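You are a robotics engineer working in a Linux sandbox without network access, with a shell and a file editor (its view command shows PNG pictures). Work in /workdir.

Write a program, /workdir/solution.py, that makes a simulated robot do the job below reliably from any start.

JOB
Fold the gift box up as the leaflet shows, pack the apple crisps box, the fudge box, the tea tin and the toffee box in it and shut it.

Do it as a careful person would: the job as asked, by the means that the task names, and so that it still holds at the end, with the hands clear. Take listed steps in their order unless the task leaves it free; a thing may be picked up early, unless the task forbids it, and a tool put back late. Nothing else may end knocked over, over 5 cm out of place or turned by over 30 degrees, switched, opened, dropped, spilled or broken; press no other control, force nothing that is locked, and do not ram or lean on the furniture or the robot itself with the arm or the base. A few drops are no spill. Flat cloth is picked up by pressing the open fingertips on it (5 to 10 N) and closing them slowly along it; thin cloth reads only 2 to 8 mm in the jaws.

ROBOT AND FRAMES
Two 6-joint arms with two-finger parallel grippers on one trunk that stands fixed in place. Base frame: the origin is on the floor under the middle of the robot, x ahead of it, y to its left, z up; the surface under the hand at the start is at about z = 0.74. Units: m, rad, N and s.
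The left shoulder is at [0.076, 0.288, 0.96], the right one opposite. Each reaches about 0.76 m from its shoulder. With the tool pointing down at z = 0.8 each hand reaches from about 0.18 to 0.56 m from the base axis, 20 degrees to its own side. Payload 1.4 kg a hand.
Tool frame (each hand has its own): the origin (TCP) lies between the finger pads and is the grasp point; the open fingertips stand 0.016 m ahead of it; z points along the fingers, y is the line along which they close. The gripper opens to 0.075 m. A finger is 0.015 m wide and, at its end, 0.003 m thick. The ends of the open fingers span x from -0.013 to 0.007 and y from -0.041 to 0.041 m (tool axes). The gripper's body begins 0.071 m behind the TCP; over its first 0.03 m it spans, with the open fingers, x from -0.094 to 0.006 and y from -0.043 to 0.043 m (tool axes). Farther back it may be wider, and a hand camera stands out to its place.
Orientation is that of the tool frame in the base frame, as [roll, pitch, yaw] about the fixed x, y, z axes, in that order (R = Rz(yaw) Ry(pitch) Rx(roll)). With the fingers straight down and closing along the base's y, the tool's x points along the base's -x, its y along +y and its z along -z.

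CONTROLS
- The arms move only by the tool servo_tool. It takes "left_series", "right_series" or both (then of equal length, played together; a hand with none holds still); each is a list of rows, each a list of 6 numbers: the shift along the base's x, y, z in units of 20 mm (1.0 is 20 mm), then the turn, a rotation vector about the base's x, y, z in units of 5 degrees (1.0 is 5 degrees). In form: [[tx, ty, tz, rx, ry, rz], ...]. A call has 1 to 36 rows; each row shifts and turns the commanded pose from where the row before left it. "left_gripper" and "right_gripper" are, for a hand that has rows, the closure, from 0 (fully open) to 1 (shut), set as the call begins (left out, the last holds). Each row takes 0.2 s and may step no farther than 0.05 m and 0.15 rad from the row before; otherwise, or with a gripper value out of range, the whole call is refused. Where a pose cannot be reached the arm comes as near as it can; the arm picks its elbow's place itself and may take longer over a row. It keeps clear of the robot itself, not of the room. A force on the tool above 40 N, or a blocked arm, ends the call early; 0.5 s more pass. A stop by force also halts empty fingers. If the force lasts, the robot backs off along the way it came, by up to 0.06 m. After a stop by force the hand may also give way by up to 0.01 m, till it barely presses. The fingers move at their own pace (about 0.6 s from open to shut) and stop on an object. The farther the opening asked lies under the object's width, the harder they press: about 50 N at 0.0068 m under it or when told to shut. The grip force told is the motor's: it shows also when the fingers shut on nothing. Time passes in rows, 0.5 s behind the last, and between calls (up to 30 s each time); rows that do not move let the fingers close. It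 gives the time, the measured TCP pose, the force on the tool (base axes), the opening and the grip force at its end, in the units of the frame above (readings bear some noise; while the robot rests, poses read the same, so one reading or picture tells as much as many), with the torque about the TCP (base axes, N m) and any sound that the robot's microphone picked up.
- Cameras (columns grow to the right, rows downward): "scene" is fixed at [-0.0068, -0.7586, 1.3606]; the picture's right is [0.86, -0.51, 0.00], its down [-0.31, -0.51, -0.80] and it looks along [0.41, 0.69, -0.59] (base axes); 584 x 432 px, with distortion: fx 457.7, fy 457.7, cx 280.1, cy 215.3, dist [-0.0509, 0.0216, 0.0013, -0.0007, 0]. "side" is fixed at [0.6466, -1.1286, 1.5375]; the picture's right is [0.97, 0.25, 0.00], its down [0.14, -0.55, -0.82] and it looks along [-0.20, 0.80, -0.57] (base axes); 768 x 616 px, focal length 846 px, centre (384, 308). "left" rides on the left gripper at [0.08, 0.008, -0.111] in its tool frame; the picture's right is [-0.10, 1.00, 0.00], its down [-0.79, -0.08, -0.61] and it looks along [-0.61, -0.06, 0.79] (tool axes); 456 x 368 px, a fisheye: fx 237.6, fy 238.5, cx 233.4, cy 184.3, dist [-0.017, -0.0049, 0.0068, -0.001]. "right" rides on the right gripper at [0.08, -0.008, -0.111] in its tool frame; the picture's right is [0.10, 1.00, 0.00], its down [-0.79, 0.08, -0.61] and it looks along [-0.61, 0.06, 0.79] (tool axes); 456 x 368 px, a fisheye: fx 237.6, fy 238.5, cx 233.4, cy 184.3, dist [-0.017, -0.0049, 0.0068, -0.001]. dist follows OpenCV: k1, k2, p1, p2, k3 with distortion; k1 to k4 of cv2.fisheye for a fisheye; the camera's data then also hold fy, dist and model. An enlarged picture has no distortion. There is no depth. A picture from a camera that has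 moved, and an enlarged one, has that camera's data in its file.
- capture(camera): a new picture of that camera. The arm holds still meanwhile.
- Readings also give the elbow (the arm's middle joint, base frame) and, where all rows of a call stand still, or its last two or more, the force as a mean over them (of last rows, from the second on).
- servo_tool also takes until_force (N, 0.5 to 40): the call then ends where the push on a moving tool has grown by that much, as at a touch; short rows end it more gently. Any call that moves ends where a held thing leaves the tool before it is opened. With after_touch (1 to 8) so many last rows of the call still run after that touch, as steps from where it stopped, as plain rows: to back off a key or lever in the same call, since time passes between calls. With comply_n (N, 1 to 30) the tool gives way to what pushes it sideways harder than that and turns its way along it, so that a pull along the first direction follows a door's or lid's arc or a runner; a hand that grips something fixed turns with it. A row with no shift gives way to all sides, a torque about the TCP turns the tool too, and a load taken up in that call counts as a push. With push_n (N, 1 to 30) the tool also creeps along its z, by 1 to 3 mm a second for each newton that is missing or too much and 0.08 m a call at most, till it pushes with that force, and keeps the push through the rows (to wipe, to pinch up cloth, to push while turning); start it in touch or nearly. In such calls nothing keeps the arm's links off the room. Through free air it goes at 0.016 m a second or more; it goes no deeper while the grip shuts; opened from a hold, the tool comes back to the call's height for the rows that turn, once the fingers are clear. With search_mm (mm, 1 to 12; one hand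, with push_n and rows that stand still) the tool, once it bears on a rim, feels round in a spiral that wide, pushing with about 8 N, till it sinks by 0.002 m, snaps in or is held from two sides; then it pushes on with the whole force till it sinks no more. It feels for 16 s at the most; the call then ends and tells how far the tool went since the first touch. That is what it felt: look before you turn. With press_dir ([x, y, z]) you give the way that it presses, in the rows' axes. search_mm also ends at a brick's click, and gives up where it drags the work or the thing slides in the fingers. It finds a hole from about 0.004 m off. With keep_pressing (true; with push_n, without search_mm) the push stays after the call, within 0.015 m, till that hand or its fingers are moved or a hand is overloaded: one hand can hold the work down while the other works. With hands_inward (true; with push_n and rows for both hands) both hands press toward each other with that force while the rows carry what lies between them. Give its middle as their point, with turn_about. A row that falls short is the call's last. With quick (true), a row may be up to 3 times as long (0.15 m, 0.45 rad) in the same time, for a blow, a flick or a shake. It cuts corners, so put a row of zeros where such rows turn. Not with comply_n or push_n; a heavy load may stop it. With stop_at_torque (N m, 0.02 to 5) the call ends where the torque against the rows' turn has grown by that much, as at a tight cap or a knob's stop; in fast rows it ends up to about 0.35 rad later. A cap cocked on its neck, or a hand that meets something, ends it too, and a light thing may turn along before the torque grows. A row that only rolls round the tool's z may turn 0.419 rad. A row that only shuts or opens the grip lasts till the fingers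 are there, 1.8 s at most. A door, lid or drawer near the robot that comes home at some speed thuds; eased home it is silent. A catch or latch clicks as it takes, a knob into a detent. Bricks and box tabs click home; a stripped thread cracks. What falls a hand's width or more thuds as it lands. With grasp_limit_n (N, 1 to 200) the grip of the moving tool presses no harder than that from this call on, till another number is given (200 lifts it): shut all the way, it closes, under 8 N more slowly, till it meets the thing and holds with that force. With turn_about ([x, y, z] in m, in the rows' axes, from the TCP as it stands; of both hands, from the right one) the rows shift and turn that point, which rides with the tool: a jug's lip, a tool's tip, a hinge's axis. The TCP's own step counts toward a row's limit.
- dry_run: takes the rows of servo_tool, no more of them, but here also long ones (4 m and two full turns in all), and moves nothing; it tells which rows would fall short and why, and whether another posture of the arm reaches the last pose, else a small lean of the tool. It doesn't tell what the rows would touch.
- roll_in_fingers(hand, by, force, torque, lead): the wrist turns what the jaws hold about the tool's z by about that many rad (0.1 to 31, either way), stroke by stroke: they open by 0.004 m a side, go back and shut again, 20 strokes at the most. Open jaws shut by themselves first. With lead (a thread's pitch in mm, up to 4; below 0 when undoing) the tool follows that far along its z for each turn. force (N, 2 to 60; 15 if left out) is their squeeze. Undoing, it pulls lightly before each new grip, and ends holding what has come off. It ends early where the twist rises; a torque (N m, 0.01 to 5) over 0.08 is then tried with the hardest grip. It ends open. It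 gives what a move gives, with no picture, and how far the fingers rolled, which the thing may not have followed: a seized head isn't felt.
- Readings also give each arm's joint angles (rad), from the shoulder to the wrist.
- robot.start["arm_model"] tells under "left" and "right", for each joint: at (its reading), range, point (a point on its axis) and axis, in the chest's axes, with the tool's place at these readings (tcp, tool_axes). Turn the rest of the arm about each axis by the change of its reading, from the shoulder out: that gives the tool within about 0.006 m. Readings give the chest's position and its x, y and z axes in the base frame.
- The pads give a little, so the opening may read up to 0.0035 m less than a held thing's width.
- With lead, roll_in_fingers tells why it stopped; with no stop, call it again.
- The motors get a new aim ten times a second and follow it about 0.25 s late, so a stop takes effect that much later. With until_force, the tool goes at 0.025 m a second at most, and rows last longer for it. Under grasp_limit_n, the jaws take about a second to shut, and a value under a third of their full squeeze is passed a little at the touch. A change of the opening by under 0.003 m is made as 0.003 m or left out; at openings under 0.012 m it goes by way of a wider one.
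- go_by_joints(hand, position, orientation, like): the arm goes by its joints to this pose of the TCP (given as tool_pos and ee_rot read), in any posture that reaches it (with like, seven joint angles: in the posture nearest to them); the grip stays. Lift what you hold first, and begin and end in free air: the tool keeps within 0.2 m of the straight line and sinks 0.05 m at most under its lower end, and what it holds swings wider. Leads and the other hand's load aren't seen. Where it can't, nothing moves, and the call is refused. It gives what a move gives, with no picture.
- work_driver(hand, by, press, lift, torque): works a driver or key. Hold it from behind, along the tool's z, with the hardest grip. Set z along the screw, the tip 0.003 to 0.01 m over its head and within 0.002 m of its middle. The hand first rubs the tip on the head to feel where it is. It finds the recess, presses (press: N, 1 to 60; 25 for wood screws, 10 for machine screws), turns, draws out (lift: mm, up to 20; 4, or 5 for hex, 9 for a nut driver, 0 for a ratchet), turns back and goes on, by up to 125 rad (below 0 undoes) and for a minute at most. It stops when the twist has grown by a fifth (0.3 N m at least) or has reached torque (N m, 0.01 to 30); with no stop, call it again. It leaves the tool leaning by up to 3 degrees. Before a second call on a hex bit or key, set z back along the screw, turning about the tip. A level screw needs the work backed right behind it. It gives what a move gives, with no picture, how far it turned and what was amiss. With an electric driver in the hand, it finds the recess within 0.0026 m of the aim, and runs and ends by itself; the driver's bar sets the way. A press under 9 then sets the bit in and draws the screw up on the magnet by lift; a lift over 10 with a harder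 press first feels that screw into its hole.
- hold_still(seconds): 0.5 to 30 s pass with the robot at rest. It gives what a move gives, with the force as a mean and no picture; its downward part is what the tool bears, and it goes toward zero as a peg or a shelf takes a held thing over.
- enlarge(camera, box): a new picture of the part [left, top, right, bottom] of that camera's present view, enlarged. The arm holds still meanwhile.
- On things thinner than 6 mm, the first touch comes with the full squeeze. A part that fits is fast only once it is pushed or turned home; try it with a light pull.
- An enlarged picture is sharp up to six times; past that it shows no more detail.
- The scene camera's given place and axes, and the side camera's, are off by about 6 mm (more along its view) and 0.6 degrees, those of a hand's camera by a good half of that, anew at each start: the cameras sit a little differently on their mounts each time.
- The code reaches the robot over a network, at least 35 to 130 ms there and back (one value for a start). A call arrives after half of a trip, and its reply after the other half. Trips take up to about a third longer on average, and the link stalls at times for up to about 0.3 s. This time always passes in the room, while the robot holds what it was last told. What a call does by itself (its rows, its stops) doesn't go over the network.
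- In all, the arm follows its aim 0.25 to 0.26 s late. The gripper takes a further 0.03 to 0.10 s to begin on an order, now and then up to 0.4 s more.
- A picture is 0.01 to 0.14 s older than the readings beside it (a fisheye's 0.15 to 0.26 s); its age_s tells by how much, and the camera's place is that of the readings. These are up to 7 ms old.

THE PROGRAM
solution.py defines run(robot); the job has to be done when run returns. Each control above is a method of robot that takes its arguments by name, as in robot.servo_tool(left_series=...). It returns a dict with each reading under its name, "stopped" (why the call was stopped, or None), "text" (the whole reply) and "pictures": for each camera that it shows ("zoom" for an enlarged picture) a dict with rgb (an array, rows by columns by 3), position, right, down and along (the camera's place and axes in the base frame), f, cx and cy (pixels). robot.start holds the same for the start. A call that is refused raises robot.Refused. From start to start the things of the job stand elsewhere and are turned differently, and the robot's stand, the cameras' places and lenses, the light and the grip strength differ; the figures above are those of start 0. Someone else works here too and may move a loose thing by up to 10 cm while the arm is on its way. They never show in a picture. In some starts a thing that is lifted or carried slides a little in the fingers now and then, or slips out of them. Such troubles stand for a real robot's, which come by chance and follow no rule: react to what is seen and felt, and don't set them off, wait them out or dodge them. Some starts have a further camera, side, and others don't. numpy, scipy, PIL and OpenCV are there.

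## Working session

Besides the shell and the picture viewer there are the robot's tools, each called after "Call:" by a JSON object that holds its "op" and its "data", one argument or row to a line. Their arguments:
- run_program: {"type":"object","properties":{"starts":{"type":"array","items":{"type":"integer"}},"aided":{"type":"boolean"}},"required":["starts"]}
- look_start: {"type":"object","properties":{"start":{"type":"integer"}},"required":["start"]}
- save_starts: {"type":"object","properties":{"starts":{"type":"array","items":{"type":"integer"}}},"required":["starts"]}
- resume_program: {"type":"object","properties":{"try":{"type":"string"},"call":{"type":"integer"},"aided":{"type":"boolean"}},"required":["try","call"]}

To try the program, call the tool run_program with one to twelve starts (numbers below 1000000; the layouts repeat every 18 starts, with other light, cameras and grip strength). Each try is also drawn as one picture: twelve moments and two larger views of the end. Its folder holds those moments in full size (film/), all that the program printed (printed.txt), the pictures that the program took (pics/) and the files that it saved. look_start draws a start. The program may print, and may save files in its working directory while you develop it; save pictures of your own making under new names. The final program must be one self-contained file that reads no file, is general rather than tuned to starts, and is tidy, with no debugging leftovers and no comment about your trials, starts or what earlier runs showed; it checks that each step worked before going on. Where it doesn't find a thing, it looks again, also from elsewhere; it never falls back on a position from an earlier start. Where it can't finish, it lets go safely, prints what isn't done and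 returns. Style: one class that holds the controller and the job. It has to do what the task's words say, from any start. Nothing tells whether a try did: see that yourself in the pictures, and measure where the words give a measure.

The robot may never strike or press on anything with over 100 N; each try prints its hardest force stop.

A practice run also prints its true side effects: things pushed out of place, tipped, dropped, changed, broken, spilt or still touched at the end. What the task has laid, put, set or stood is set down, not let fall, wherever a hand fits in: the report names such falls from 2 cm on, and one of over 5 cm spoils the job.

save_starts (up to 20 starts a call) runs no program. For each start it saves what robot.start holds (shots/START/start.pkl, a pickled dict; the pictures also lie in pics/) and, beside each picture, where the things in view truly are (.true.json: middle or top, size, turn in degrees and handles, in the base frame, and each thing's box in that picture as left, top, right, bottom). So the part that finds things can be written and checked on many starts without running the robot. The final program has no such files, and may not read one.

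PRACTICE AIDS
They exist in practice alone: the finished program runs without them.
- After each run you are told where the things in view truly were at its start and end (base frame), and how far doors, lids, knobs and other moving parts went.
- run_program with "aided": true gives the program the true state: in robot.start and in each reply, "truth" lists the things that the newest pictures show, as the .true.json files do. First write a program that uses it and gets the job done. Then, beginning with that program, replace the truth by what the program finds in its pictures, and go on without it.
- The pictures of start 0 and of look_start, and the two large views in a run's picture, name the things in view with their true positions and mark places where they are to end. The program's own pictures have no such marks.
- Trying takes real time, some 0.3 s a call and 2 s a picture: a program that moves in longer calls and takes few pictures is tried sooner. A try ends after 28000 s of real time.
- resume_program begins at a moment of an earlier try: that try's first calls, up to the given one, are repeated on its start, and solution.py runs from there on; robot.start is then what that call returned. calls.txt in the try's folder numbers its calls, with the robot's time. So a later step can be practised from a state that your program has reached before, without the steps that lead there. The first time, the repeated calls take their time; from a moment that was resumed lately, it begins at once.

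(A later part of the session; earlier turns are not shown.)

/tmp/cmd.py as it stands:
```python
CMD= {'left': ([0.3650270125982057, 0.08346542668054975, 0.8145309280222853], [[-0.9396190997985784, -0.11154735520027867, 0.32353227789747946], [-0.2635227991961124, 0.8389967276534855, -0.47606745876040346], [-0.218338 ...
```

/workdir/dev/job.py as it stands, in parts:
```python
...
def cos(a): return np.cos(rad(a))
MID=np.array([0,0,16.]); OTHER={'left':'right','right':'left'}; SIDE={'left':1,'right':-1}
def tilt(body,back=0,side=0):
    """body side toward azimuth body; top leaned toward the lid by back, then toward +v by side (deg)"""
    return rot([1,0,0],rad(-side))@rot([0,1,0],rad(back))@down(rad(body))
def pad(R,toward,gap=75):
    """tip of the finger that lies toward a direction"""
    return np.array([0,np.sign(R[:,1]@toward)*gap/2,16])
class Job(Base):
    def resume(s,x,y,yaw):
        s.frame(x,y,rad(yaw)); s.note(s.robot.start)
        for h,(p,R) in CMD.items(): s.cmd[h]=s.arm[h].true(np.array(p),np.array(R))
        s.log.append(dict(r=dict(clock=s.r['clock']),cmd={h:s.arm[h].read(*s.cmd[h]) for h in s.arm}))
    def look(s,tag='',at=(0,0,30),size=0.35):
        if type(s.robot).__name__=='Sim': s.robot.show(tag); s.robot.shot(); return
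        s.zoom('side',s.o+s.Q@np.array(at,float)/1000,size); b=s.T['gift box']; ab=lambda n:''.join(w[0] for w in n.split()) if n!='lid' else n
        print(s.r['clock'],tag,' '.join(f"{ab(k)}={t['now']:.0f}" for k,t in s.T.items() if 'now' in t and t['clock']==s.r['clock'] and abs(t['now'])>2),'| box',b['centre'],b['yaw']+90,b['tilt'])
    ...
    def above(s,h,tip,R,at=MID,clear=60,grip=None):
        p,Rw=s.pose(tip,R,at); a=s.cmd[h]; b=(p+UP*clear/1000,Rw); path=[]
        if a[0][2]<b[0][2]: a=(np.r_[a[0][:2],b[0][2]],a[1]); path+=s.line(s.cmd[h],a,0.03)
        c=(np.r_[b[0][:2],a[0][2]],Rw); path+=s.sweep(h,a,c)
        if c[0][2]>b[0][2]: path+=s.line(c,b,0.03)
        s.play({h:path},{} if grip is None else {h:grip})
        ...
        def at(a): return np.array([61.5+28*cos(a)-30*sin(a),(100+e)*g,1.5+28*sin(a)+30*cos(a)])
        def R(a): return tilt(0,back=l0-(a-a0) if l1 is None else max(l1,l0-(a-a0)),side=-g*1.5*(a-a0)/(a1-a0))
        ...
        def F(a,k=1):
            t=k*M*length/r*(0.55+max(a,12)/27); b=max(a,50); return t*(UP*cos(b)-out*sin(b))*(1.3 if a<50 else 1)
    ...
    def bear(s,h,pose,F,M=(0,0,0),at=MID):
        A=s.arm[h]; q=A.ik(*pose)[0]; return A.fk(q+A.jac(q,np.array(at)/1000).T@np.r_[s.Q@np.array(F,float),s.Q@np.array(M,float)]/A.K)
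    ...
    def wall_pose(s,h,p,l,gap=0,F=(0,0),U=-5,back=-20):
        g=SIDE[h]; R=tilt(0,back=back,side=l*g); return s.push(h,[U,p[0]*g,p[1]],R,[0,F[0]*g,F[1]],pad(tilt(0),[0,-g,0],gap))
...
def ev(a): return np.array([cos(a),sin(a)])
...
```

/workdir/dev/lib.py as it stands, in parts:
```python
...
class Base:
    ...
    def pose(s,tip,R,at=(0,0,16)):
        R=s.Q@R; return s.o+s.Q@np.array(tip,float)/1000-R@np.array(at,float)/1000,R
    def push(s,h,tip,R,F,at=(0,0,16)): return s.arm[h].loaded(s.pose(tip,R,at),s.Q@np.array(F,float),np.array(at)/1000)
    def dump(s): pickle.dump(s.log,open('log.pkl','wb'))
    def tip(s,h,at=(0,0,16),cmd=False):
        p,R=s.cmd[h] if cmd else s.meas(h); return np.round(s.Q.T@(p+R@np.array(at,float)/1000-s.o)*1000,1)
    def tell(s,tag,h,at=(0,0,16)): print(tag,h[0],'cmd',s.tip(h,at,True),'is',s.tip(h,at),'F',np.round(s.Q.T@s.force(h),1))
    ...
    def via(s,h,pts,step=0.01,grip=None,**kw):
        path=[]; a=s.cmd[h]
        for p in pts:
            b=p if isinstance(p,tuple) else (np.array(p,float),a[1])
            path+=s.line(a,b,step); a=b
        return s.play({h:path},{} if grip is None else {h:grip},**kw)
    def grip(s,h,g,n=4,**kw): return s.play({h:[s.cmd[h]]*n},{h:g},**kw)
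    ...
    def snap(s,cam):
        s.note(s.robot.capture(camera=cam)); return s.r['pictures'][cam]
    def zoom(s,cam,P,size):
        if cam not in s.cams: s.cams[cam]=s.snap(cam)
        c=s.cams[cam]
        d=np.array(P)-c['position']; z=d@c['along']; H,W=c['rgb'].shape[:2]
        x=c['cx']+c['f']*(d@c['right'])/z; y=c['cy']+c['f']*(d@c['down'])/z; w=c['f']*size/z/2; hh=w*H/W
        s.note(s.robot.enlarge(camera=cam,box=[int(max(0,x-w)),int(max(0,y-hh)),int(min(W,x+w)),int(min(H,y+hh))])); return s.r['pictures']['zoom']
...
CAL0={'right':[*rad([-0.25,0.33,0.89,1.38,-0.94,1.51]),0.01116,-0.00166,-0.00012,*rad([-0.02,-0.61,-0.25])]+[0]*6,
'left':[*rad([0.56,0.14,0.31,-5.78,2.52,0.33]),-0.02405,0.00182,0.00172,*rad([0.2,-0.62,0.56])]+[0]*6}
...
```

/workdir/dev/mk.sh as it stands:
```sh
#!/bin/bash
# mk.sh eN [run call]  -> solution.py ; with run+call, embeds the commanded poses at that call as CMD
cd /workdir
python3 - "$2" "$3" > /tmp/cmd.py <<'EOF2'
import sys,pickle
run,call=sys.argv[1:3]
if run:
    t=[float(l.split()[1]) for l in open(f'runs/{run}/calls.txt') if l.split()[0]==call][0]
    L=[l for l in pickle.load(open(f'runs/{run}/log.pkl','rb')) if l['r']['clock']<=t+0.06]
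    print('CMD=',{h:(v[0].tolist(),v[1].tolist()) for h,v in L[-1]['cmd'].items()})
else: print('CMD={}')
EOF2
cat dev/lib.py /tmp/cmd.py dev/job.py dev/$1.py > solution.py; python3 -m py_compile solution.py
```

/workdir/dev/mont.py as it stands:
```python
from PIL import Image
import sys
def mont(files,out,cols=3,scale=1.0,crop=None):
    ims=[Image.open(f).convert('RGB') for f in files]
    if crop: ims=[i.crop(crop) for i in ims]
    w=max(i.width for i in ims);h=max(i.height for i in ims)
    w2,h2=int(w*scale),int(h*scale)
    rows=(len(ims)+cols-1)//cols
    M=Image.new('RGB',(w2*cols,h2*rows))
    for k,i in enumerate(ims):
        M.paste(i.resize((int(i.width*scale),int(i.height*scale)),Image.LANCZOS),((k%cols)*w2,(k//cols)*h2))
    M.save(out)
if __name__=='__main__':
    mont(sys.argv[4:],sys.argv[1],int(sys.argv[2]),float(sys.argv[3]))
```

Call:
{"op": "resume_program", "data": {
  "try": "059_start0",
  "call": 293,
  "aided": true
}}

```text
start 0: the program ran to its end; ended at 472 s after 22 calls; force stops 0; side effects: gift box right front ear is still touched; gift box right back ear is still touched; picture: runs/060_start0/film.png
truly, at the start (base frame, m): gift box middle [0.342, -0.112, 0.741], turned -74.0 degrees; apple crisps box middle [0.467, 0.264, 0.755], turned 56.0 degrees; gift box inside top [0.346, -0.111, 0.743], turned -74.0 degrees; fudge box middle [0.469, 0.147, 0.753], turned 85.0 degrees; tea tin middle [0.338, -0.477, 0.756], turned -158.0 degrees; toffee box middle [0.572, -0.274, 0.752], turned 176.0 degrees; gift box left wall top middle [0.296, 0.052, 0.741], turned to 0.0 degrees (shut 90.0, open 0.0); gift box left inner wall middle [0.287, 0.085, 0.741], turned to 0.0 degrees (shut 90.0, open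 0.0); gift box left outer wall middle [0.306, 0.018, 0.741], turned to 0.0 degrees (shut 90.0, open 0.0); gift box left back ear middle [0.396, 0.036, 0.741], turned to 0.0 degrees (shut 90.0, open 0.0); gift box left front ear middle [0.219, -0.014, 0.741], turned to -0.0 degrees (shut 90.0, open 0.0); gift box right front ear middle [0.287, -0.259, 0.741], turned to -0.0 degrees (shut 90.0, open 0.0); gift box right outer wall middle [0.378, -0.242, 0.741], turned to 0.0 degrees (shut 90.0, open 0.0); gift box left lid wing middle [0.489, 0.049, 0.741], turned to 0.0 degrees (shut 90.0, open 0.0); gift box right wall top middle [0.387, -0.275, 0.741], turned to 0.0 degrees (shut 90.0, open 0.0); gift box back wall middle [0.431, -0.087, 0.741], turned to -0.0 degrees (shut 90.0, open 0.0)
truly, at the end (base frame, m): gift box middle [0.379, -0.051, 0.741], turned -83.0 degrees; apple crisps box middle [0.467, 0.264, 0.755], turned 56.0 degrees; gift box inside top [0.383, -0.051, 0.743], turned -83.0 degrees; fudge box middle [0.469, 0.147, 0.753], turned 85.0 degrees; tea tin middle [0.338, -0.477, 0.756], turned -158.0 degrees; toffee box middle [0.572, -0.274, 0.752], turned 176.0 degrees; gift box right front ear middle [0.359, -0.155, 0.771], turned to 90.0 degrees (shut 90.0, open 0.0); gift box left wall top middle [0.367, 0.048, 0.806], turned to 57.6 degrees (shut 90.0, open 0.0); gift box right outer wall middle [0.396, -0.185, 0.742], turned to 0.7 degrees (shut 90.0, open 0.0); gift box right back ear middle [0.424, -0.146, 0.771], turned to 89.9 degrees (shut 90.0, open 0.0); gift box left outer wall middle [0.367, 0.051, 0.773], turned to 90.1 degrees (shut 90.0, open 0.0); gift box left inner wall middle [0.371, 0.017, 0.82], turned to 10.3 degrees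 (shut 90.0, open 0.0); gift box left front ear middle [0.334, 0.044, 0.771], turned to 90.0 degrees (shut 90.0, open 0.0); gift box left back ear middle [0.4, 0.052, 0.771], turned to 89.7 degrees (shut 90.0, open 0.0); gift box right wall top middle [0.4, -0.22, 0.742], turned to 0.9 degrees (shut 90.0, open 0.0); gift box left lid wing middle [0.427, 0.071, 0.865], turned to -2.7 degrees (shut 90.0, open 0.0)
truly, parts that move: gift box left wall top turns from 90 (shut) to 0 (open) degrees: 0 at the start, 0 to 73.8 on the way, 57.6 at the end; gift box left inner wall turns from 90 (shut) to 0 (open) degrees: 0 at the start, 0 to 20.8 on the way, 10.3 at the end; gift box left outer wall turns from 90 (shut) to 0 (open) degrees: 0 at the start, 0 to 90.4 on the way, 90.1 at the end; gift box left back ear turns from 90 (shut) to 0 (open) degrees: 0 at the start, 0 to 91.5 on the way, 89.7 at the end; gift box left front ear turns from 90 (shut) to 0 (open) degrees: -0 at the start, -0 to 90.9 on the way, 90 at the end; gift box right front ear turns from 90 (shut) to 0 (open) degrees: -0 at the start, -0 to 90.5 on the way, 90 at the end; gift box right outer wall turns from 90 (shut) to 0 (open) degrees: 0 at the start, 0 to 0.7 on the way, 0.7 at the end; gift box left lid wing turns from 90 (shut) to 0 (open) degrees: 0 at the start, -7.1 to 0 on the way, -2.7 at the end
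f30 l cmd [-16.1  82.9  82.3] is [-6.3 97.  82.4] F [-0.4  7.7  4.4]
458.2 f rfe=90 lwt=15 liw=12 rbe=90 low=90 lfe=90 lbe=90 llw=-7 | box [0.379, -0.051, 0.741] 7.0 0
f45 l cmd [-23.   91.1  65.5] is [-5.8 94.8 80.2] F [-0.8  6.9  6.8]
459.7 f rfe=90 lwt=24 liw=13 rbe=90 low=90 lfe=90 lbe=90 llw=-7 | box [0.379, -0.051, 0.741] 7.0 0
f60 l cmd [-30.4 102.7  47.5] is [-5.3 93.3 77.5] F [-1.5  6.1 11.1]
461.2 f rfe=90 lwt=33 liw=14 rbe=90 low=90 lfe=90 lbe=90 llw=-7 | box [0.379, -0.051, 0.741] 7.0 0
f75 l cmd [-38.  116.7  30.1] is [-4.7 92.6 75.2] F [-1.4  6.8 13.6]
462.7 f rfe=90 lwt=41 liw=14 rbe=90 low=90 lfe=90 lbe=90 llw=-7 | box [0.379, -0.051, 0.741] 7.0 0
f90 l cmd [-44.8 131.8  14.7] is [-4.9 92.9 73.1] F [-1.8  3.5 15.8]
464.2 f rfe=90 lwt=48 liw=13 rbe=90 low=90 lfe=90 lbe=90 llw=-6 | box [0.379, -0.051, 0.741] 7.0 0
f100 l cmd [-46.3 133.3  10.6] is [-4.7 92.4 71.1] F [-2.3  3.8 16.2]
465.4 f rfe=90 lwt=55 liw=12 rbe=90 low=90 lfe=90 lbe=90 llw=-5 | box [0.379, -0.051, 0.741] 7.0 0
f110 l cmd [-47.6 135.1   6.5] is [-5.  90.8 65.3] F [-1.3  2.2 14.4]
466.7 f rfe=90 lwt=73 liw=16 rbe=90 low=90 lfe=90 lbe=90 llw=-4 | box [0.379, -0.051, 0.741] 7.0 0
f120 l cmd [-49.1 137.4   2.7] is [-5.  90.8 64. ] F [-2.8  2.6 16.3]
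468.0 f rfe=90 lwt=74 liw=21 rbe=90 low=89 lfe=90 lbe=90 llw=-5 | box [0.379, -0.051, 0.741] 7.0 0
470.7 back rfe=90 lwt=59 liw=10 rbe=90 low=90 lfe=90 lbe=90 llw=-3 | box [0.379, -0.051, 0.741] 7.0 0
472.2 back rfe=90 lwt=58 liw=10 rbe=90 low=90 lfe=90 lbe=90 llw=-3 | box [0.379, -0.051, 0.741] 7.0 0
```

```bash
cd /workdir && cat >> dev/job.py <<'EOF'
class Job(Job):
    def kink(s,h,a0=38,top=110,U=-10,back=-18,d=-1):
        g=SIDE[h]; L=lambda t:s.look(t,(0,140*g,30),0.25); R=lambda f:tilt(0,back=back,side=(90-f)*g); at=np.array([6,0,16.])
        def W(a,f,d,N=0,M=0):
            p=np.array([103,1.5])+63.3*ev(a)+d*ev(f); return s.bear(h,s.pose([U,p[0]*g,p[1]],R(f),at),[0,0,-N],[M*g,0,0],at)
        P=np.array([103,1.5])+143*ev(a0); s.above(h,[U,P[0]*g,P[1]],R(a0),at,grip=0.4,clear=25)
        s.via(h,[W(a0,a0,80),W(a0,a0,d),W(a0,a0,d)],step=0.012); s.tell('in',h,at); L('in')
        s.grip(h,1,n=4,grasp_limit_n=200); print(s.r[h+'_opening']); L('pinch')
        for way in(((34,50,1),(28,62,2),(22,72,3)),((14,82,4),(6,90,5),(0,96,6)),((0,103,7),(0,top,8),(0,top,8))):
            s.via(h,[W(a,f,1.5,N,0.3) for a,f,N in way],step=0.012); s.tell('kink',h,at); print(s.r[h+'_opening']); L('kink')
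        s.via(h,[W(0,top-10,2,3),W(8,100,2),W(16,100,2)],step=0.012); s.grip(h,0.7,n=2); L('open')
        s.via(h,[W(16,100,80)],step=0.02); L('free')
EOF
cat > dev/e48.py <<'EOF'
def run(robot,cal=CAL0):
    s=Job(robot,cal); s.resume(.381,-.048,5.7); s.kink('left'); s.dump()
EOF
bash dev/mk.sh e48 059_start0 290
```

```text
(no output)
```

Call:
{"op": "resume_program", "data": {
  "try": "059_start0",
  "call": 290,
  "aided": true
}}

```text
start 0: the program ran to its end; ended at 462 s after 17 calls; force stops 0; side effects: gift box right front ear is still touched; gift box right back ear is still touched; gift box left inner is still touched; picture: runs/061_start0/film.png
truly, at the start (base frame, m): gift box middle [0.342, -0.112, 0.741], turned -74.0 degrees; apple crisps box middle [0.467, 0.264, 0.755], turned 56.0 degrees; gift box inside top [0.346, -0.111, 0.743], turned -74.0 degrees; fudge box middle [0.469, 0.147, 0.753], turned 85.0 degrees; tea tin middle [0.338, -0.477, 0.756], turned -158.0 degrees; toffee box middle [0.572, -0.274, 0.752], turned 176.0 degrees; gift box left wall top middle [0.296, 0.052, 0.741], turned to 0.0 degrees (shut 90.0, open 0.0); gift box left inner wall middle [0.287, 0.085, 0.741], turned to 0.0 degrees (shut 90.0, open 0.0); gift box left outer wall middle [0.306, 0.018, 0.741], turned to 0.0 degrees (shut 90.0, open 0.0); gift box left back ear middle [0.396, 0.036, 0.741], turned to 0.0 degrees (shut 90.0, open 0.0); gift box left front ear middle [0.219, -0.014, 0.741], turned to -0.0 degrees (shut 90.0, open 0.0); gift box right front ear middle [0.287, -0.259, 0.741], turned to -0.0 degrees (shut 90.0, open 0.0); gift box right outer wall middle [0.378, -0.242, 0.741], turned to 0.0 degrees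 (shut 90.0, open 0.0); gift box left lid wing middle [0.489, 0.049, 0.741], turned to 0.0 degrees (shut 90.0, open 0.0); gift box right wall top middle [0.387, -0.275, 0.741], turned to 0.0 degrees (shut 90.0, open 0.0); gift box back wall middle [0.431, -0.087, 0.741], turned to -0.0 degrees (shut 90.0, open 0.0)
truly, at the end (base frame, m): gift box middle [0.384, -0.056, 0.741], turned -85.0 degrees; apple crisps box middle [0.467, 0.264, 0.755], turned 56.0 degrees; gift box inside top [0.388, -0.055, 0.743], turned -85.0 degrees; fudge box middle [0.469, 0.147, 0.753], turned 85.0 degrees; tea tin middle [0.338, -0.477, 0.756], turned -158.0 degrees; toffee box middle [0.572, -0.274, 0.752], turned 176.0 degrees; gift box right front ear middle [0.361, -0.158, 0.771], turned to 90.5 degrees (shut 90.0, open 0.0); gift box right outer wall middle [0.397, -0.19, 0.742], turned to 0.3 degrees (shut 90.0, open 0.0); gift box right back ear middle [0.426, -0.152, 0.771], turned to 90.5 degrees (shut 90.0, open 0.0); gift box left inner wall middle [0.37, 0.108, 0.808], turned to 1.7 degrees (shut 90.0, open 0.0); gift box right wall top middle [0.4, -0.225, 0.742], turned to 0.9 degrees (shut 90.0, open 0.0); gift box left wall top middle [0.37, 0.103, 0.774], turned to 53.2 degrees (shut 90.0, open 0.0); gift box left lid wing middle [0.432, 0.064, 0.865], turned to -1.5 degrees (shut 90.0, open 0.0); gift box left outer wall middle [0.373, 0.075, 0.756], turned to 27.8 degrees (shut 90.0, open 0.0); gift box left front ear middle [0.343, 0.042, 0.771], turned to 88.0 degrees (shut 90.0, open 0.0); gift box right inner wall middle [0.403, -0.259, 0.743], turned to 0.0 degrees (shut 90.0, open 0.0)
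truly, parts that move: gift box left wall top turns from 90 (shut) to 0 (open) degrees: 0 at the start, 0 to 96.8 on the way, 53.2 at the end; gift box left inner wall turns from 90 (shut) to 0 (open) degrees: 0 at the start, 0 to 8.7 on the way, 1.7 at the end; gift box left outer wall turns from 90 (shut) to 0 (open) degrees: 0 at the start, 0 to 37.2 on the way, 27.8 at the end; gift box left back ear turns from 90 (shut) to 0 (open) degrees: 0 at the start, 0 to 91.5 on the way, 87.9 at the end; gift box left front ear turns from 90 (shut) to 0 (open) degrees: -0 at the start, -0 to 90.9 on the way, 88 at the end; gift box right front ear turns from 90 (shut) to 0 (open) degrees: -0 at the start, -0 to 90.5 on the way, 90.5 at the end; gift box right outer wall turns from 90 (shut) to 0 (open) degrees: 0 at the start, 0 to 0.3 on the way, 0.3 at the end; gift box left lid wing turns from 90 (shut) to 0 (open) degrees: 0 at the start, -1.5 to 0 on the way, -1.5 at the end
in l cmd [-10.  152.1  39.9] is [-11.4 153.9  39.2] F [-0.9  0.5  1.9]
451.0 in rfe=90 rbe=90 lfe=88 low=31 lbe=88 | box [0.381, -0.049, 0.742] 6.0 0
0.0024
453.0 pinch rfe=90 rbe=90 lfe=88 low=37 lbe=88 | box [0.381, -0.049, 0.742] 6.0 0
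kink l cmd [-20.3 176.4  16. ] is [ -8.4 160.8  29.5] F [-1.  -0.   3.5]
0.0024
455.0 kink rfe=90 rbe=90 lfe=88 lwt=41 low=28 lbe=88 | box [0.381, -0.048, 0.741] 6.0 0
kink l cmd [-23.4 180.6  -8. ] is [ -6.7 160.9   5. ] F [-0.5  0.3  4.1]
0.0024
456.7 kink rfe=90 rbe=90 lfe=88 lwt=88 lbe=88 liw=4 | box [0.384, -0.056, 0.741] 5.0 0
kink l cmd [-21.  171.9 -12.3] is [ -7.2 160.1   5.7] F [-0.4  2.4  9.1]
0.0024
458.0 kink rfe=90 rbe=90 lfe=88 lwt=97 low=3 lbe=88 liw=9 | box [0.384, -0.056, 0.741] 5.0 0
460.8 open rfe=90 rbe=90 lfe=88 lwt=69 low=15 lbe=88 liw=3 | box [0.384, -0.056, 0.741] 5.0 0
462.3 free rfe=90 rbe=90 lfe=88 lwt=53 low=28 | box [0.384, -0.056, 0.741] 5.0 0
```

```bash
cd /workdir && cat >> dev/job.py <<'EOF'
class Job(Job):
    def roll(s,h,M=0.15,r0=25,a0=28,s0=55):
        g=SIDE[h]; W=lambda *a:s.wall_pose(h,*a); L=lambda t:s.look(t,(0,90*g,40),0.25); at=lambda gap:pad(tilt(0),[0,-g,0],gap)
        C=lambda a,f,d=2.5:np.array([103,1.5])+63.3*ev(a)+r0*ev(a+f)+d*ev(a+f-90)
        P=C(a0,s0,22); s.above(h,[-5,P[0]*g,P[1]],tilt(0,-20,35*g),at(52),grip=1-52/75,clear=70)
        s.via(h,[W(P,35,52)]+[W(C(a,s0+8),35,52,2.5*ev(a+s0+98)*min(1,(a-a0+5)/30)) for a in range(a0-4,91,6)],step=0.015); L('up')
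        for F in((75,90),(105,)):
            s.via(h,[W(C(90,f),35,52,M*1000/r0*ev(180+f)) for f in F+F[-1:]],step=0.012); s.tell('f%d'%F[-1],h,at(52)); L('f')
        B=lambda f,r:np.array([96.2,64.8])+r*ev(90+f)+2.5*ev(f)
        for f,r,l,F in((115,25,30,(-1.5,-5)),(130,35,22,(-0.5,-3.5)),(150,43,10,(0,-3)),(165,46,4,(0,-3)),(172,46,2,(0,-3)),(181,46,0,(0,-3))):
            p=B(f,r); gap=(104.5-p[0])/cos(l)
            s.via(h,[W(p,l,gap,F)]*3,grip=1-gap/75,step=0.015,grasp_limit_n=200) or s.via(h,[W(p,l,gap,F)]*2); L('f%d'%f); print(s.r[h+'_opening'])
EOF
cat > dev/e49.py <<'EOF'
def run(robot,cal=CAL0):
    s=Job(robot,cal); s.resume(.384,-.056,5.2); h='left'; s.roll(h); s.dump()
    s.grip(h,1,n=4,grasp_limit_n=200); s.look('shut',(0,90,40),0.25); s.grip(h,0.6,n=4); s.look('open',(0,90,40),0.25); s.dump()
EOF
C=$(tail -1 runs/061_start0/calls.txt | cut -d' ' -f1); echo $C; bash dev/mk.sh e49 061_start0 $C
```

```text
307
```

Call:
{"op": "resume_program", "data": {
  "try": "061_start0",
  "call": 307,
  "aided": true
}}

```text
start 0: the program ran to its end; ended at 484 s after 24 calls; force stops 0; side effects: gift box right front ear is still touched; gift box right back ear is still touched; gift box left inner is still touched; picture: runs/062_start0/film.png
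truly, at the start (base frame, m): gift box middle [0.342, -0.112, 0.741], turned -74.0 degrees; apple crisps box middle [0.467, 0.264, 0.755], turned 56.0 degrees; gift box inside top [0.346, -0.111, 0.743], turned -74.0 degrees; fudge box middle [0.469, 0.147, 0.753], turned 85.0 degrees; tea tin middle [0.338, -0.477, 0.756], turned -158.0 degrees; toffee box middle [0.572, -0.274, 0.752], turned 176.0 degrees; gift box left wall top middle [0.296, 0.052, 0.741], turned to 0.0 degrees (shut 90.0, open 0.0); gift box left inner wall middle [0.287, 0.085, 0.741], turned to 0.0 degrees (shut 90.0, open 0.0); gift box left outer wall middle [0.306, 0.018, 0.741], turned to 0.0 degrees (shut 90.0, open 0.0); gift box left back ear middle [0.396, 0.036, 0.741], turned to 0.0 degrees (shut 90.0, open 0.0); gift box left front ear middle [0.219, -0.014, 0.741], turned to -0.0 degrees (shut 90.0, open 0.0); gift box right front ear middle [0.287, -0.259, 0.741], turned to -0.0 degrees (shut 90.0, open 0.0); gift box right outer wall middle [0.378, -0.242, 0.741], turned to 0.0 degrees (shut 90.0, open 0.0); gift box left lid wing middle [0.489, 0.049, 0.741], turned to 0.0 degrees (shut 90.0, open 0.0); gift box right wall top middle [0.387, -0.275, 0.741], turned to 0.0 degrees (shut 90.0, open 0.0); gift box back wall middle [0.431, -0.087, 0.741], turned to -0.0 degrees (shut 90.0, open 0.0)
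truly, at the end (base frame, m): gift box middle [0.386, -0.058, 0.741], turned -86.0 degrees; apple crisps box middle [0.467, 0.264, 0.755], turned 56.0 degrees; gift box inside top [0.39, -0.058, 0.743], turned -86.0 degrees; fudge box middle [0.469, 0.147, 0.753], turned 85.0 degrees; tea tin middle [0.338, -0.477, 0.756], turned -158.0 degrees; toffee box middle [0.572, -0.274, 0.752], turned 176.0 degrees; gift box left outer wall middle [0.378, 0.046, 0.773], turned to 89.3 degrees (shut 90.0, open 0.0); gift box left inner wall middle [0.379, 0.031, 0.777], turned to 89.5 degrees (shut 90.0, open 0.0); gift box left front ear middle [0.345, 0.039, 0.771], turned to 89.5 degrees (shut 90.0, open 0.0); gift box right front ear middle [0.36, -0.159, 0.771], turned to 91.8 degrees (shut 90.0, open 0.0); gift box left wall top middle [0.378, 0.043, 0.805], turned to 74.6 degrees (shut 90.0, open 0.0); gift box right outer wall middle [0.396, -0.192, 0.742], turned to 0.3 degrees (shut 90.0, open 0.0); gift box right back ear middle [0.427, -0.154, 0.771], turned to 92.0 degrees (shut 90.0, open 0.0); gift box left back ear middle [0.411, 0.044, 0.771], turned to 89.5 degrees (shut 90.0, open 0.0); gift box right wall top middle [0.399, -0.227, 0.742], turned to 0.8 degrees (shut 90.0, open 0.0); gift box front wall middle [0.325, -0.063, 0.773], turned to 91.2 degrees (shut 90.0, open 0.0)
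truly, parts that move: gift box left wall top turns from 90 (shut) to 0 (open) degrees: 0 at the start, 0 to 96.8 on the way, 74.6 at the end; gift box left inner wall turns from 90 (shut) to 0 (open) degrees: 0 at the start, 0 to 93.3 on the way, 89.5 at the end; gift box left outer wall turns from 90 (shut) to 0 (open) degrees: 0 at the start, 0 to 89.3 on the way, 89.3 at the end; gift box left back ear turns from 90 (shut) to 0 (open) degrees: 0 at the start, 0 to 89.5 on the way, 89.5 at the end; gift box left front ear turns from 90 (shut) to 0 (open) degrees: -0 at the start, -0 to 89.5 on the way, 89.5 at the end; gift box right front ear turns from 90 (shut) to 0 (open) degrees: -0 at the start, -0 to 91.9 on the way, 91.8 at the end; gift box right outer wall turns from 90 (shut) to 0 (open) degrees: 0 at the start, 0 to 0.3 on the way, 0.3 at the end; gift box left lid wing turns from 90 (shut) to 0 (open) degrees: 0 at the start, -3.8 to 0 on the way, -1.5 at the end
469.0 up rfe=91 rbe=91 liw=4 lwt=76 llw=-4 low=80 lfe=89 lbe=89 | box [0.385, -0.056, 0.741] 5.0 0
f90 l cmd [-24.5 100.5  37. ] is [-4.9 92.5 67.4] F [-2.5  7.9 12.3]
471.0 f rfe=91 rbe=91 liw=9 lwt=85 low=82 lfe=89 lbe=89 | box [0.385, -0.056, 0.741] 5.0 0
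f105 l cmd [-25.3 106.7  26.8] is [-4.3 92.2 66.6] F [-3.2  8.4 16.5]
472.1 f rfe=91 rbe=91 liw=13 lwt=84 low=82 lfe=89 lbe=89 | box [0.385, -0.056, 0.741] 5.0 0
473.7 f115 rfe=91 rbe=91 liw=16 lwt=82 low=82 lfe=89 lbe=89 | box [0.385, -0.056, 0.741] 5.0 0
0.0372
475.2 f130 rfe=92 rbe=92 liw=20 lwt=79 low=83 lfe=89 lbe=89 | box [0.386, -0.058, 0.741] 4.0 0
0.0404
476.7 f150 rfe=92 rbe=92 liw=63 lwt=81 low=88 lfe=90 lbe=90 | box [0.386, -0.058, 0.741] 4.0 0
0.0324
478.0 f165 rfe=92 rbe=92 liw=79 lwt=85 low=89 lfe=90 lbe=90 fw=91 | box [0.386, -0.058, 0.741] 4.0 0
0.0224
479.9 f172 rfe=92 rbe=92 liw=83 lwt=84 low=89 lfe=90 lbe=90 | box [0.386, -0.058, 0.741] 4.0 0
0.0192
481.2 f181 rfe=92 rbe=92 liw=88 lwt=81 low=89 lfe=90 lbe=90 | box [0.386, -0.058, 0.742] 4.0 0
0.0176
482.6 shut rfe=92 rbe=92 liw=93 lwt=77 low=89 lfe=90 lbe=90 | box [0.386, -0.058, 0.742] 4.0 0
484.3 open rfe=92 rbe=92 liw=90 lwt=75 low=89 lfe=90 lbe=90 fw=91 | box [0.386, -0.058, 0.741] 4.0 0
```

```bash
cd /workdir && cat > dev/e50.py <<'EOF'
def run(robot,cal=CAL0):
    s=Job(robot,cal); s.resume(.386,-.058,4.3); h='left'; g=1; L=lambda t:(s.look(t,(0,90*g,40),0.25),print('   op',s.r[h+'_opening'],s.r[h+'_grip_force'],s.tip(h)))
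    W=lambda l,v,z,F=0:s.push(h,[-5,v*g,z],tilt(0,-20,l*g),[0,0,-F])
    s.via(h,[W(-3,95,15)]*2,step=0.012); s.grip(h,1,n=4,grasp_limit_n=20); L('shut')
    for l in(4,10,16):
        s.via(h,[W(l,97,15)]*2,step=0.012); L(l)
    s.grip(h,1,n=2,grasp_limit_n=200); L('firm')
    for l in(5,-3,-10):
        s.via(h,[W(l,99,15,4)]*2,step=0.012); L(l)
    s.via(h,[W(0,99,15,0)]*2,step=0.012); s.grip(h,0.6,n=4); L('open'); s.dump()
EOF
C=$(tail -1 runs/062_start0/calls.txt | cut -d' ' -f1); echo $C; bash dev/mk.sh e50 062_start0 $C
```

```text
331
```

Call:
{"op": "resume_program", "data": {
  "try": "062_start0",
  "call": 331,
  "aided": true
}}

```text
start 0: the program ran to its end; ended at 500 s after 21 calls; force stops 0; side effects: gift box right front ear is still touched; gift box right back ear is still touched; gift box left inner is still touched; picture: runs/063_start0/film.png
truly, at the start (base frame, m): gift box middle [0.342, -0.112, 0.741], turned -74.0 degrees; apple crisps box middle [0.467, 0.264, 0.755], turned 56.0 degrees; gift box inside top [0.346, -0.111, 0.743], turned -74.0 degrees; fudge box middle [0.469, 0.147, 0.753], turned 85.0 degrees; tea tin middle [0.338, -0.477, 0.756], turned -158.0 degrees; toffee box middle [0.572, -0.274, 0.752], turned 176.0 degrees; gift box left wall top middle [0.296, 0.052, 0.741], turned to 0.0 degrees (shut 90.0, open 0.0); gift box left inner wall middle [0.287, 0.085, 0.741], turned to 0.0 degrees (shut 90.0, open 0.0); gift box left outer wall middle [0.306, 0.018, 0.741], turned to 0.0 degrees (shut 90.0, open 0.0); gift box left back ear middle [0.396, 0.036, 0.741], turned to 0.0 degrees (shut 90.0, open 0.0); gift box left front ear middle [0.219, -0.014, 0.741], turned to -0.0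 degrees (shut 90.0, open 0.0); gift box right front ear middle [0.287, -0.259, 0.741], turned to -0.0 degrees (shut 90.0, open 0.0); gift box right outer wall middle [0.378, -0.242, 0.741], turned to 0.0 degrees (shut 90.0, open 0.0); gift box left lid wing middle [0.489, 0.049, 0.741], turned to 0.0 degrees (shut 90.0, open 0.0); gift box right wall top middle [0.387, -0.275, 0.741], turned to 0.0 degrees (shut 90.0, open 0.0); gift box back wall middle [0.431, -0.087, 0.741], turned to -0.0 degrees (shut 90.0, open 0.0)
truly, at the end (base frame, m): gift box middle [0.388, -0.058, 0.741], turned -86.0 degrees; apple crisps box middle [0.467, 0.264, 0.755], turned 56.0 degrees; gift box inside top [0.392, -0.057, 0.743], turned -86.0 degrees; fudge box middle [0.469, 0.147, 0.753], turned 85.0 degrees; tea tin middle [0.338, -0.477, 0.756], turned -158.0 degrees; toffee box middle [0.572, -0.274, 0.752], turned 176.0 degrees; gift box left outer wall middle [0.381, 0.045, 0.773], turned to 90.0 degrees (shut 90.0, open 0.0); gift box left inner wall middle [0.382, 0.031, 0.777], turned to 96.0 degrees (shut 90.0, open 0.0); gift box left front ear middle [0.348, 0.04, 0.771], turned to 89.7 degrees (shut 90.0, open 0.0); gift box right front ear middle [0.361, -0.159, 0.771], turned to 91.9 degrees (shut 90.0, open 0.0); gift box left wall top middle [0.381, 0.042, 0.806], turned to 68.8 degrees (shut 90.0, open 0.0); gift box right outer wall middle [0.396, -0.192, 0.742], turned to 0.8 degrees (shut 90.0, open 0.0); gift box right back ear middle [0.427, -0.154, 0.771], turned to 92.2 degrees (shut 90.0, open 0.0); gift box left back ear middle [0.415, 0.044, 0.771], turned to 89.6 degrees (shut 90.0, open 0.0); gift box right wall top middle [0.399, -0.227, 0.743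], turned to 0.8 degrees (shut 90.0, open 0.0); gift box right inner wall middle [0.401, -0.261, 0.744], turned to 0.0 degrees (shut 90.0, open 0.0)
truly, parts that move: gift box left wall top turns from 90 (shut) to 0 (open) degrees: 0 at the start, 0 to 85.1 on the way, 68.8 at the end; gift box left inner wall turns from 90 (shut) to 0 (open) degrees: 0 at the start, 0 to 111.9 on the way, 96 at the end; gift box left outer wall turns from 90 (shut) to 0 (open) degrees: 0 at the start, 0 to 90.4 on the way, 90 at the end; gift box left back ear turns from 90 (shut) to 0 (open) degrees: 0 at the start, 0 to 90 on the way, 89.6 at the end; gift box left front ear turns from 90 (shut) to 0 (open) degrees: -0 at the start, -0 to 90 on the way, 89.7 at the end; gift box right front ear turns from 90 (shut) to 0 (open) degrees: -0 at the start, -0 to 92.6 on the way, 91.9 at the end; gift box right outer wall turns from 90 (shut) to 0 (open) degrees: 0 at the start, 0 to 2.9 on the way, 0.8 at the end; gift box left lid wing turns from 90 (shut) to 0 (open) degrees: 0 at the start, -3.8 to 0 on the way, -1.5 at the end
487.8 shut low=90 liw=111 lfe=90 rfe=92 lwt=69 rbe=92 lbe=90 | box [0.386, -0.058, 0.742] 4.0 0
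   op 0.0096 29.4 [ -5.8 100.7  18.1]
489.2 4 low=90 liw=112 lfe=90 rfe=92 lwt=68 rbe=92 lbe=90 | box [0.386, -0.058, 0.741] 4.0 0
   op 0.0088 26.5 [ -4.5 101.1  17.5]
490.8 10 low=90 liw=111 lfe=90 rfe=92 lwt=66 rbe=92 lbe=90 | box [0.386, -0.057, 0.741] 4.0 0
   op 0.012 22.8 [ -4.5 100.5  17.7]
492.4 16 low=90 liw=111 lfe=90 rfe=92 lwt=60 rbe=92 lbe=90 | box [0.386, -0.057, 0.741] 4.0 0
   op 0.0172 22.1 [-4.4 98.5 18.5]
493.5 firm low=90 liw=111 lfe=90 rfe=92 lwt=60 rbe=92 lbe=90 | box [0.386, -0.057, 0.742] 4.0 0
   op 0.0172 50.0 [-4.4 98.5 18.6]
494.8 5 low=90 liw=110 lfe=90 rfe=92 lwt=70 rbe=92 lbe=90 | box [0.386, -0.056, 0.741] 4.0 0
   op 0.0092 50.4 [ -4.8 103.2  17.3]
496.1 -3 low=90 liw=109 lfe=90 rfe=92 lwt=72 rbe=92 lbe=90 | box [0.386, -0.056, 0.742] 4.0 0
   op 0.0088 49.9 [ -5.3 102.7  17.6]
497.1 -10 low=90 liw=107 lfe=90 rfe=93 lwt=73 row=3 rbe=93 lbe=90 | box [0.389, -0.058, 0.747] 3.0 3
   op 0.01 49.8 [ -1.9 100.5  27.5]
500.1 open low=90 liw=96 lfe=90 rfe=92 lwt=69 rbe=92 lbe=90 | box [0.388, -0.058, 0.741] 4.0 0
   op 0.0304 0.1 [-2.8 98.  17.1]
```

```bash
cd /workdir && cat > dev/e51.py <<'EOF'
def run(robot,cal=CAL0):
    s=Job(robot,cal); s.resume(.388,-.058,4.3); h='left'; g=1; L=lambda t:(s.look(t,(0,90*g,40),0.25),print('   op',s.r[h+'_opening'],s.r[h+'_grip_force'],s.tip(h)))
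    palm=np.array([6,0,-67.]); R=tilt(0,back=-38); P=np.array([22,99.5*g,17.])
    s.via(h,[s.pose(P,R)]*2); s.grip(h,1,n=6,grasp_limit_n=5); L('light')
    Q=P+R@(palm-MID)
    for f,z in((5,69),(11,68),(17,67),(22,66)):
        s.via(h,[s.push(h,[Q[0],Q[1],z],R,[1,0,-f],palm)]*3); s.tell('palm',h,palm); L(f)
        if 'click' in s.r['text']: break
    s.via(h,[s.pose(P,R)]*3); L('up'); s.grip(h,0.6); L('open'); s.dump()
EOF
C=$(tail -1 runs/063_start0/calls.txt | cut -d' ' -f1); echo $C; bash dev/mk.sh e51 063_start0 $C
```

```text
352
```

Call:
{"op": "resume_program", "data": {
  "try": "063_start0",
  "call": 352,
  "aided": true
}}

```text
start 0: the program ran to its end; ended at 516 s after 16 calls; force stops 0; side effects: gift box right front ear is still touched; gift box right back ear is still touched; gift box left inner is still touched; picture: runs/064_start0/film.png
truly, at the start (base frame, m): gift box middle [0.342, -0.112, 0.741], turned -74.0 degrees; apple crisps box middle [0.467, 0.264, 0.755], turned 56.0 degrees; gift box inside top [0.346, -0.111, 0.743], turned -74.0 degrees; fudge box middle [0.469, 0.147, 0.753], turned 85.0 degrees; tea tin middle [0.338, -0.477, 0.756], turned -158.0 degrees; toffee box middle [0.572, -0.274, 0.752], turned 176.0 degrees; gift box left wall top middle [0.296, 0.052, 0.741], turned to 0.0 degrees (shut 90.0, open 0.0); gift box left inner wall middle [0.287, 0.085, 0.741], turned to 0.0 degrees (shut 90.0, open 0.0); gift box left outer wall middle [0.306, 0.018, 0.741], turned to 0.0 degrees (shut 90.0, open 0.0); gift box left back ear middle [0.396, 0.036, 0.741], turned to 0.0 degrees (shut 90.0, open 0.0); gift box left front ear middle [0.219, -0.014, 0.741], turned to -0.0 degrees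 (shut 90.0, open 0.0); gift box right front ear middle [0.287, -0.259, 0.741], turned to -0.0 degrees (shut 90.0, open 0.0); gift box right outer wall middle [0.378, -0.242, 0.741], turned to 0.0 degrees (shut 90.0, open 0.0); gift box left lid wing middle [0.489, 0.049, 0.741], turned to 0.0 degrees (shut 90.0, open 0.0); gift box right wall top middle [0.387, -0.275, 0.741], turned to 0.0 degrees (shut 90.0, open 0.0); gift box back wall middle [0.431, -0.087, 0.741], turned to -0.0 degrees (shut 90.0, open 0.0)
truly, at the end (base frame, m): gift box middle [0.388, -0.058, 0.742], turned -86.0 degrees; apple crisps box middle [0.467, 0.264, 0.755], turned 56.0 degrees; gift box inside top [0.392, -0.057, 0.743], turned -86.0 degrees; fudge box middle [0.469, 0.147, 0.753], turned 85.0 degrees; tea tin middle [0.338, -0.477, 0.756], turned -158.0 degrees; toffee box middle [0.572, -0.274, 0.752], turned 176.0 degrees; gift box left outer wall middle [0.381, 0.046, 0.773], turned to 89.1 degrees (shut 90.0, open 0.0); gift box left inner wall middle [0.382, 0.033, 0.777], turned to 99.0 degrees (shut 90.0, open 0.0); gift box right front ear middle [0.361, -0.158, 0.771], turned to 92.3 degrees (shut 90.0, open 0.0); gift box right back ear middle [0.427, -0.154, 0.771], turned to 92.7 degrees (shut 90.0, open 0.0); gift box right outer wall middle [0.396, -0.192, 0.742], turned to 0.8 degrees (shut 90.0, open 0.0); gift box left wall top middle [0.381, 0.043, 0.806], turned to 68.6 degrees (shut 90.0, open 0.0); gift box left front ear middle [0.348, 0.04, 0.771], turned to 89.5 degrees (shut 90.0, open 0.0); gift box right wall top middle [0.399, -0.227, 0.742], turned to 0.8 degrees (shut 90.0, open 0.0); gift box right inner wall middle [0.401, -0.261, 0.743],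 turned to 0.0 degrees (shut 90.0, open 0.0); gift box back wall middle [0.448, -0.054, 0.773], turned to 91.3 degrees (shut 90.0, open 0.0)
truly, parts that move: gift box left wall top turns from 90 (shut) to 0 (open) degrees: 0 at the start, 0 to 74.8 on the way, 68.6 at the end; gift box left inner wall turns from 90 (shut) to 0 (open) degrees: 0 at the start, 0 to 111.9 on the way, 99 at the end; gift box left outer wall turns from 90 (shut) to 0 (open) degrees: 0 at the start, 0 to 90.4 on the way, 89.1 at the end; gift box left back ear turns from 90 (shut) to 0 (open) degrees: 0 at the start, 0 to 0 on the way, 0 at the end; gift box left front ear turns from 90 (shut) to 0 (open) degrees: -0 at the start, -0 to 90 on the way, 89.5 at the end; gift box right front ear turns from 90 (shut) to 0 (open) degrees: -0 at the start, -0 to 92.6 on the way, 92.3 at the end; gift box right outer wall turns from 90 (shut) to 0 (open) degrees: 0 at the start, 0 to 2.9 on the way, 0.8 at the end; gift box left lid wing turns from 90 (shut) to 0 (open) degrees: 0 at the start, -1.4 to 0 on the way, -1.4 at the end
504.2 light low=90 liw=104 lfe=90 rfe=92 lwt=71 rbe=92 bw=91 | box [0.388, -0.058, 0.742] 4.0 0
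   op 0.0144 4.3 [22.5 99.4 15.7]
palm l cmd [-39.  107.5  58.4] is [-32.9 100.1  74.8] F [-2.7  2.1  7.7]
505.9 5 low=90 liw=104 lfe=90 rfe=92 lwt=71 rbe=92 bw=91 | box [0.388, -0.058, 0.741] 4.0 0
   op 0.0144 4.7 [ 23.5 100.1  13.6]
palm l cmd [-50.  118.8  43.7] is [-31.7 100.3  70.1] F [-2.4  1.1 11.1]
507.6 11 low=90 liw=105 lfe=90 rfe=92 lwt=70 rbe=92 bw=91 | box [0.388, -0.058, 0.741] 4.0 0
   op 0.014 4.6 [ 24.4 101.2   8.7]
palm l cmd [-61.5 130.5  30.2] is [-32. 101.  70.] F [-1.5  1.9 16.1]
509.3 17 low=90 liw=105 lfe=90 rfe=92 lwt=70 rbe=92 bw=91 | box [0.388, -0.058, 0.741] 4.0 0
   op 0.014 3.8 [ 24.  102.    8.5]
palm l cmd [-71.3 140.6  19.7] is [-32.4 101.7  69.8] F [-0.2  0.5 21.3]
511.0 22 low=90 liw=105 lfe=90 rfe=92 lwt=70 rbe=92 bw=91 | box [0.388, -0.058, 0.741] 4.0 0
   op 0.014 3.7 [ 23.6 102.7   8.3]
514.0 up low=90 liw=106 lfe=90 rfe=92 lwt=70 rbe=93 bw=91 | box [0.388, -0.058, 0.742] 4.0 0
   op 0.0136 3.0 [23.3 99.1 10.7]
515.7 open low=89 liw=99 lfe=90 rfe=92 lwt=69 rbe=93 bw=91 | box [0.388, -0.058, 0.742] 4.0 0
   op 0.0296 0.2 [23.  98.7 10.8]
```

```bash
cd /workdir && cat > dev/e52.py <<'EOF'
def run(robot,cal=CAL0):
    s=Job(robot,cal); s.resume(.388,-.058,4.3); h='left'; g=1; L=lambda t:(s.look(t,(0,90*g,40),0.25),print('   op',s.r[h+'_opening'],s.r[h+'_grip_force'],s.tip(h)))
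    palm=np.array([6,0,-67.]); R=tilt(0,back=-38); P=np.array([22,99.5*g,17.])
    def pics():
        for cam,u in(('scene',32),('side',-32),('side',32)): s.zoom(cam,s.o+s.Q@np.array([u,95,3])/1000,0.12)
        s.snap('left')
    s.via(h,[s.pose(P,R)]*2); pics(); s.grip(h,1-8/75,n=6,grasp_limit_n=200); L('8'); pics()
    Q=P+R@(palm-MID)
    s.via(h,[s.push(h,[Q[0],Q[1],67],R,[1,0,-17],palm)]*4); L('press')
    s.grip(h,1-11.5/75,n=6); L('11.5')
    s.grip(h,1-8.4/75,n=6); L('8.4')
    s.via(h,[s.push(h,[Q[0],Q[1],66],R,[1,0,-23],palm)]*3); L('press'); pics()
    s.via(h,[s.pose(P,R)]*3); L('up'); s.grip(h,0.6); L('open'); s.dump()
EOF
C=$(tail -1 runs/064_start0/calls.txt | cut -d' ' -f1); echo $C; bash dev/mk.sh e52 064_start0 $C
```

```text
368
```

Call:
{"op": "resume_program", "data": {
  "try": "064_start0",
  "call": 368,
  "aided": true
}}

```text
start 0: the program ran to its end; ended at 533 s after 29 calls; force stops 0; side effects: gift box right front ear is still touched; gift box right back ear is still touched; gift box left inner is still touched; picture: runs/065_start0/film.png
truly, at the start (base frame, m): gift box middle [0.342, -0.112, 0.741], turned -74.0 degrees; apple crisps box middle [0.467, 0.264, 0.755], turned 56.0 degrees; gift box inside top [0.346, -0.111, 0.743], turned -74.0 degrees; fudge box middle [0.469, 0.147, 0.753], turned 85.0 degrees; tea tin middle [0.338, -0.477, 0.756], turned -158.0 degrees; toffee box middle [0.572, -0.274, 0.752], turned 176.0 degrees; gift box left wall top middle [0.296, 0.052, 0.741], turned to 0.0 degrees (shut 90.0, open 0.0); gift box left inner wall middle [0.287, 0.085, 0.741], turned to 0.0 degrees (shut 90.0, open 0.0); gift box left outer wall middle [0.306, 0.018, 0.741], turned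 to 0.0 degrees (shut 90.0, open 0.0); gift box left back ear middle [0.396, 0.036, 0.741], turned to 0.0 degrees (shut 90.0, open 0.0); gift box left front ear middle [0.219, -0.014, 0.741], turned to -0.0 degrees (shut 90.0, open 0.0); gift box right front ear middle [0.287, -0.259, 0.741], turned to -0.0 degrees (shut 90.0, open 0.0); gift box right outer wall middle [0.378, -0.242, 0.741], turned to 0.0 degrees (shut 90.0, open 0.0); gift box left lid wing middle [0.489, 0.049, 0.741], turned to 0.0 degrees (shut 90.0, open 0.0); gift box right wall top middle [0.387, -0.275, 0.741], turned to 0.0 degrees (shut 90.0, open 0.0); gift box back wall middle [0.431, -0.087, 0.741], turned to -0.0 degrees (shut 90.0, open 0.0)
truly, at the end (base frame, m): gift box middle [0.388, -0.058, 0.741], turned -86.0 degrees; apple crisps box middle [0.467, 0.264, 0.755], turned 56.0 degrees; gift box inside top [0.392, -0.057, 0.743], turned -86.0 degrees; fudge box middle [0.469, 0.147, 0.753], turned 85.0 degrees; tea tin middle [0.338, -0.477, 0.756], turned -158.0 degrees; toffee box middle [0.572, -0.274, 0.752], turned 176.0 degrees; gift box left outer wall middle [0.381, 0.046, 0.773], turned to 89.3 degrees (shut 90.0, open 0.0); gift box left inner wall middle [0.382, 0.034, 0.776], turned to 100.9 degrees (shut 90.0, open 0.0); gift box right front ear middle [0.361, -0.158, 0.771], turned to 92.3 degrees (shut 90.0, open 0.0); gift box right back ear middle [0.427, -0.154, 0.771], turned to 92.6 degrees (shut 90.0, open 0.0); gift box right outer wall middle [0.396, -0.192, 0.742], turned to 0.8 degrees (shut 90.0, open 0.0); gift box left wall top middle [0.381, 0.043, 0.806], turned to 69.5 degrees (shut 90.0, open 0.0); gift box left front ear middle [0.348, 0.04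, 0.771], turned to 89.5 degrees (shut 90.0, open 0.0); gift box right wall top middle [0.398, -0.227, 0.742], turned to 0.8 degrees (shut 90.0, open 0.0); gift box right inner wall middle [0.401, -0.261, 0.743], turned to 0.0 degrees (shut 90.0, open 0.0); gift box front wall middle [0.327, -0.062, 0.773], turned to 91.3 degrees (shut 90.0, open 0.0)
truly, parts that move: gift box left wall top turns from 90 (shut) to 0 (open) degrees: 0 at the start, 0 to 70.9 on the way, 69.5 at the end; gift box left inner wall turns from 90 (shut) to 0 (open) degrees: 0 at the start, 0 to 110.8 on the way, 100.9 at the end; gift box left outer wall turns from 90 (shut) to 0 (open) degrees: 0 at the start, 0 to 90 on the way, 89.3 at the end; gift box left back ear turns from 90 (shut) to 0 (open) degrees: 0 at the start, 0 to 89.6 on the way, 89.6 at the end; gift box left front ear turns from 90 (shut) to 0 (open) degrees: -0 at the start, -0 to 89.7 on the way, 89.5 at the end; gift box right front ear turns from 90 (shut) to 0 (open) degrees: -0 at the start, -0 to 92.4 on the way, 92.3 at the end; gift box right outer wall turns from 90 (shut) to 0 (open) degrees: 0 at the start, 0 to 0.8 on the way, 0.8 at the end; gift box left lid wing turns from 90 (shut) to 0 (open) degrees: 0 at the start, 0 to 0 on the way, 0 at the end
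519.3 8 low=90 liw=111 rfe=92 rbe=93 lwt=69 lfe=90 fw=91 | box [0.388, -0.058, 0.742] 4.0 0
   op 0.0092 8.4 [ 22.6 100.7  11. ]
522.5 press low=90 liw=110 rfe=92 rbe=92 lwt=70 lfe=90 fw=91 | box [0.388, -0.058, 0.741] 4.0 0
   op 0.0092 9.5 [ 23.5 104.4   8.6]
524.4 11.5 low=90 liw=107 rfe=92 rbe=92 lwt=69 lfe=90 bw=91 | box [0.388, -0.058, 0.741] 4.0 0
   op 0.0128 10.4 [ 23.7 102.7   8.5]
526.5 8.4 low=90 liw=110 rfe=92 rbe=93 lwt=70 lfe=90 fw=91 | box [0.388, -0.058, 0.741] 4.0 0
   op 0.0092 5.2 [ 23.6 104.2   8.4]
528.1 press low=90 liw=110 rfe=92 rbe=93 lwt=70 lfe=90 fw=91 | box [0.388, -0.058, 0.741] 4.0 0
   op 0.0092 5.6 [ 23.  105.6   8. ]
531.6 up low=90 liw=110 rfe=92 rbe=93 lwt=70 lfe=90 fw=91 | box [0.388, -0.058, 0.742] 4.0 0
   op 0.0092 4.7 [ 22.7 101.2   9.5]
533.2 open low=89 liw=101 rfe=92 rbe=93 lwt=70 lfe=90 fw=91 | box [0.388, -0.058, 0.741] 4.0 0
   op 0.0304 0.4 [ 22.2 102.2   9.6]
```

```bash
cd /workdir && ls runs/065_start0/pics/*.png | tr '\n' ' '; python3 dev/mont.py /tmp/m.png 4 0.55 $(ls runs/065_start0/pics/*.png | sed -n '1,4p;6,9p')
```

```text
runs/065_start0/pics/421_zoom.png runs/065_start0/pics/423_scene.png runs/065_start0/pics/424_zoom.png runs/065_start0/pics/425_side.png runs/065_start0/pics/426_zoom.png runs/065_start0/pics/427_zoom.png runs/065_start0/pics/428_left.png runs/065_start0/pics/430_zoom.png runs/065_start0/pics/431_zoom.png runs/065_start0/pics/432_zoom.png runs/065_start0/pics/433_zoom.png runs/065_start0/pics/434_left.png runs/065_start0/pics/436_zoom.png runs/065_start0/pics/438_zoom.png runs/065_start0/pics/440_zoom.png runs/065_start0/pics/442_zoom.png runs/065_start0/pics/443_zoom.png runs/065_start0/pics/444_zoom.png runs/065_start0/pics/445_zoom.png runs/065_start0/pics/446_left.png runs/065_start0/pics/448_zoom.png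 runs/065_start0/pics/450_zoom.png 
```

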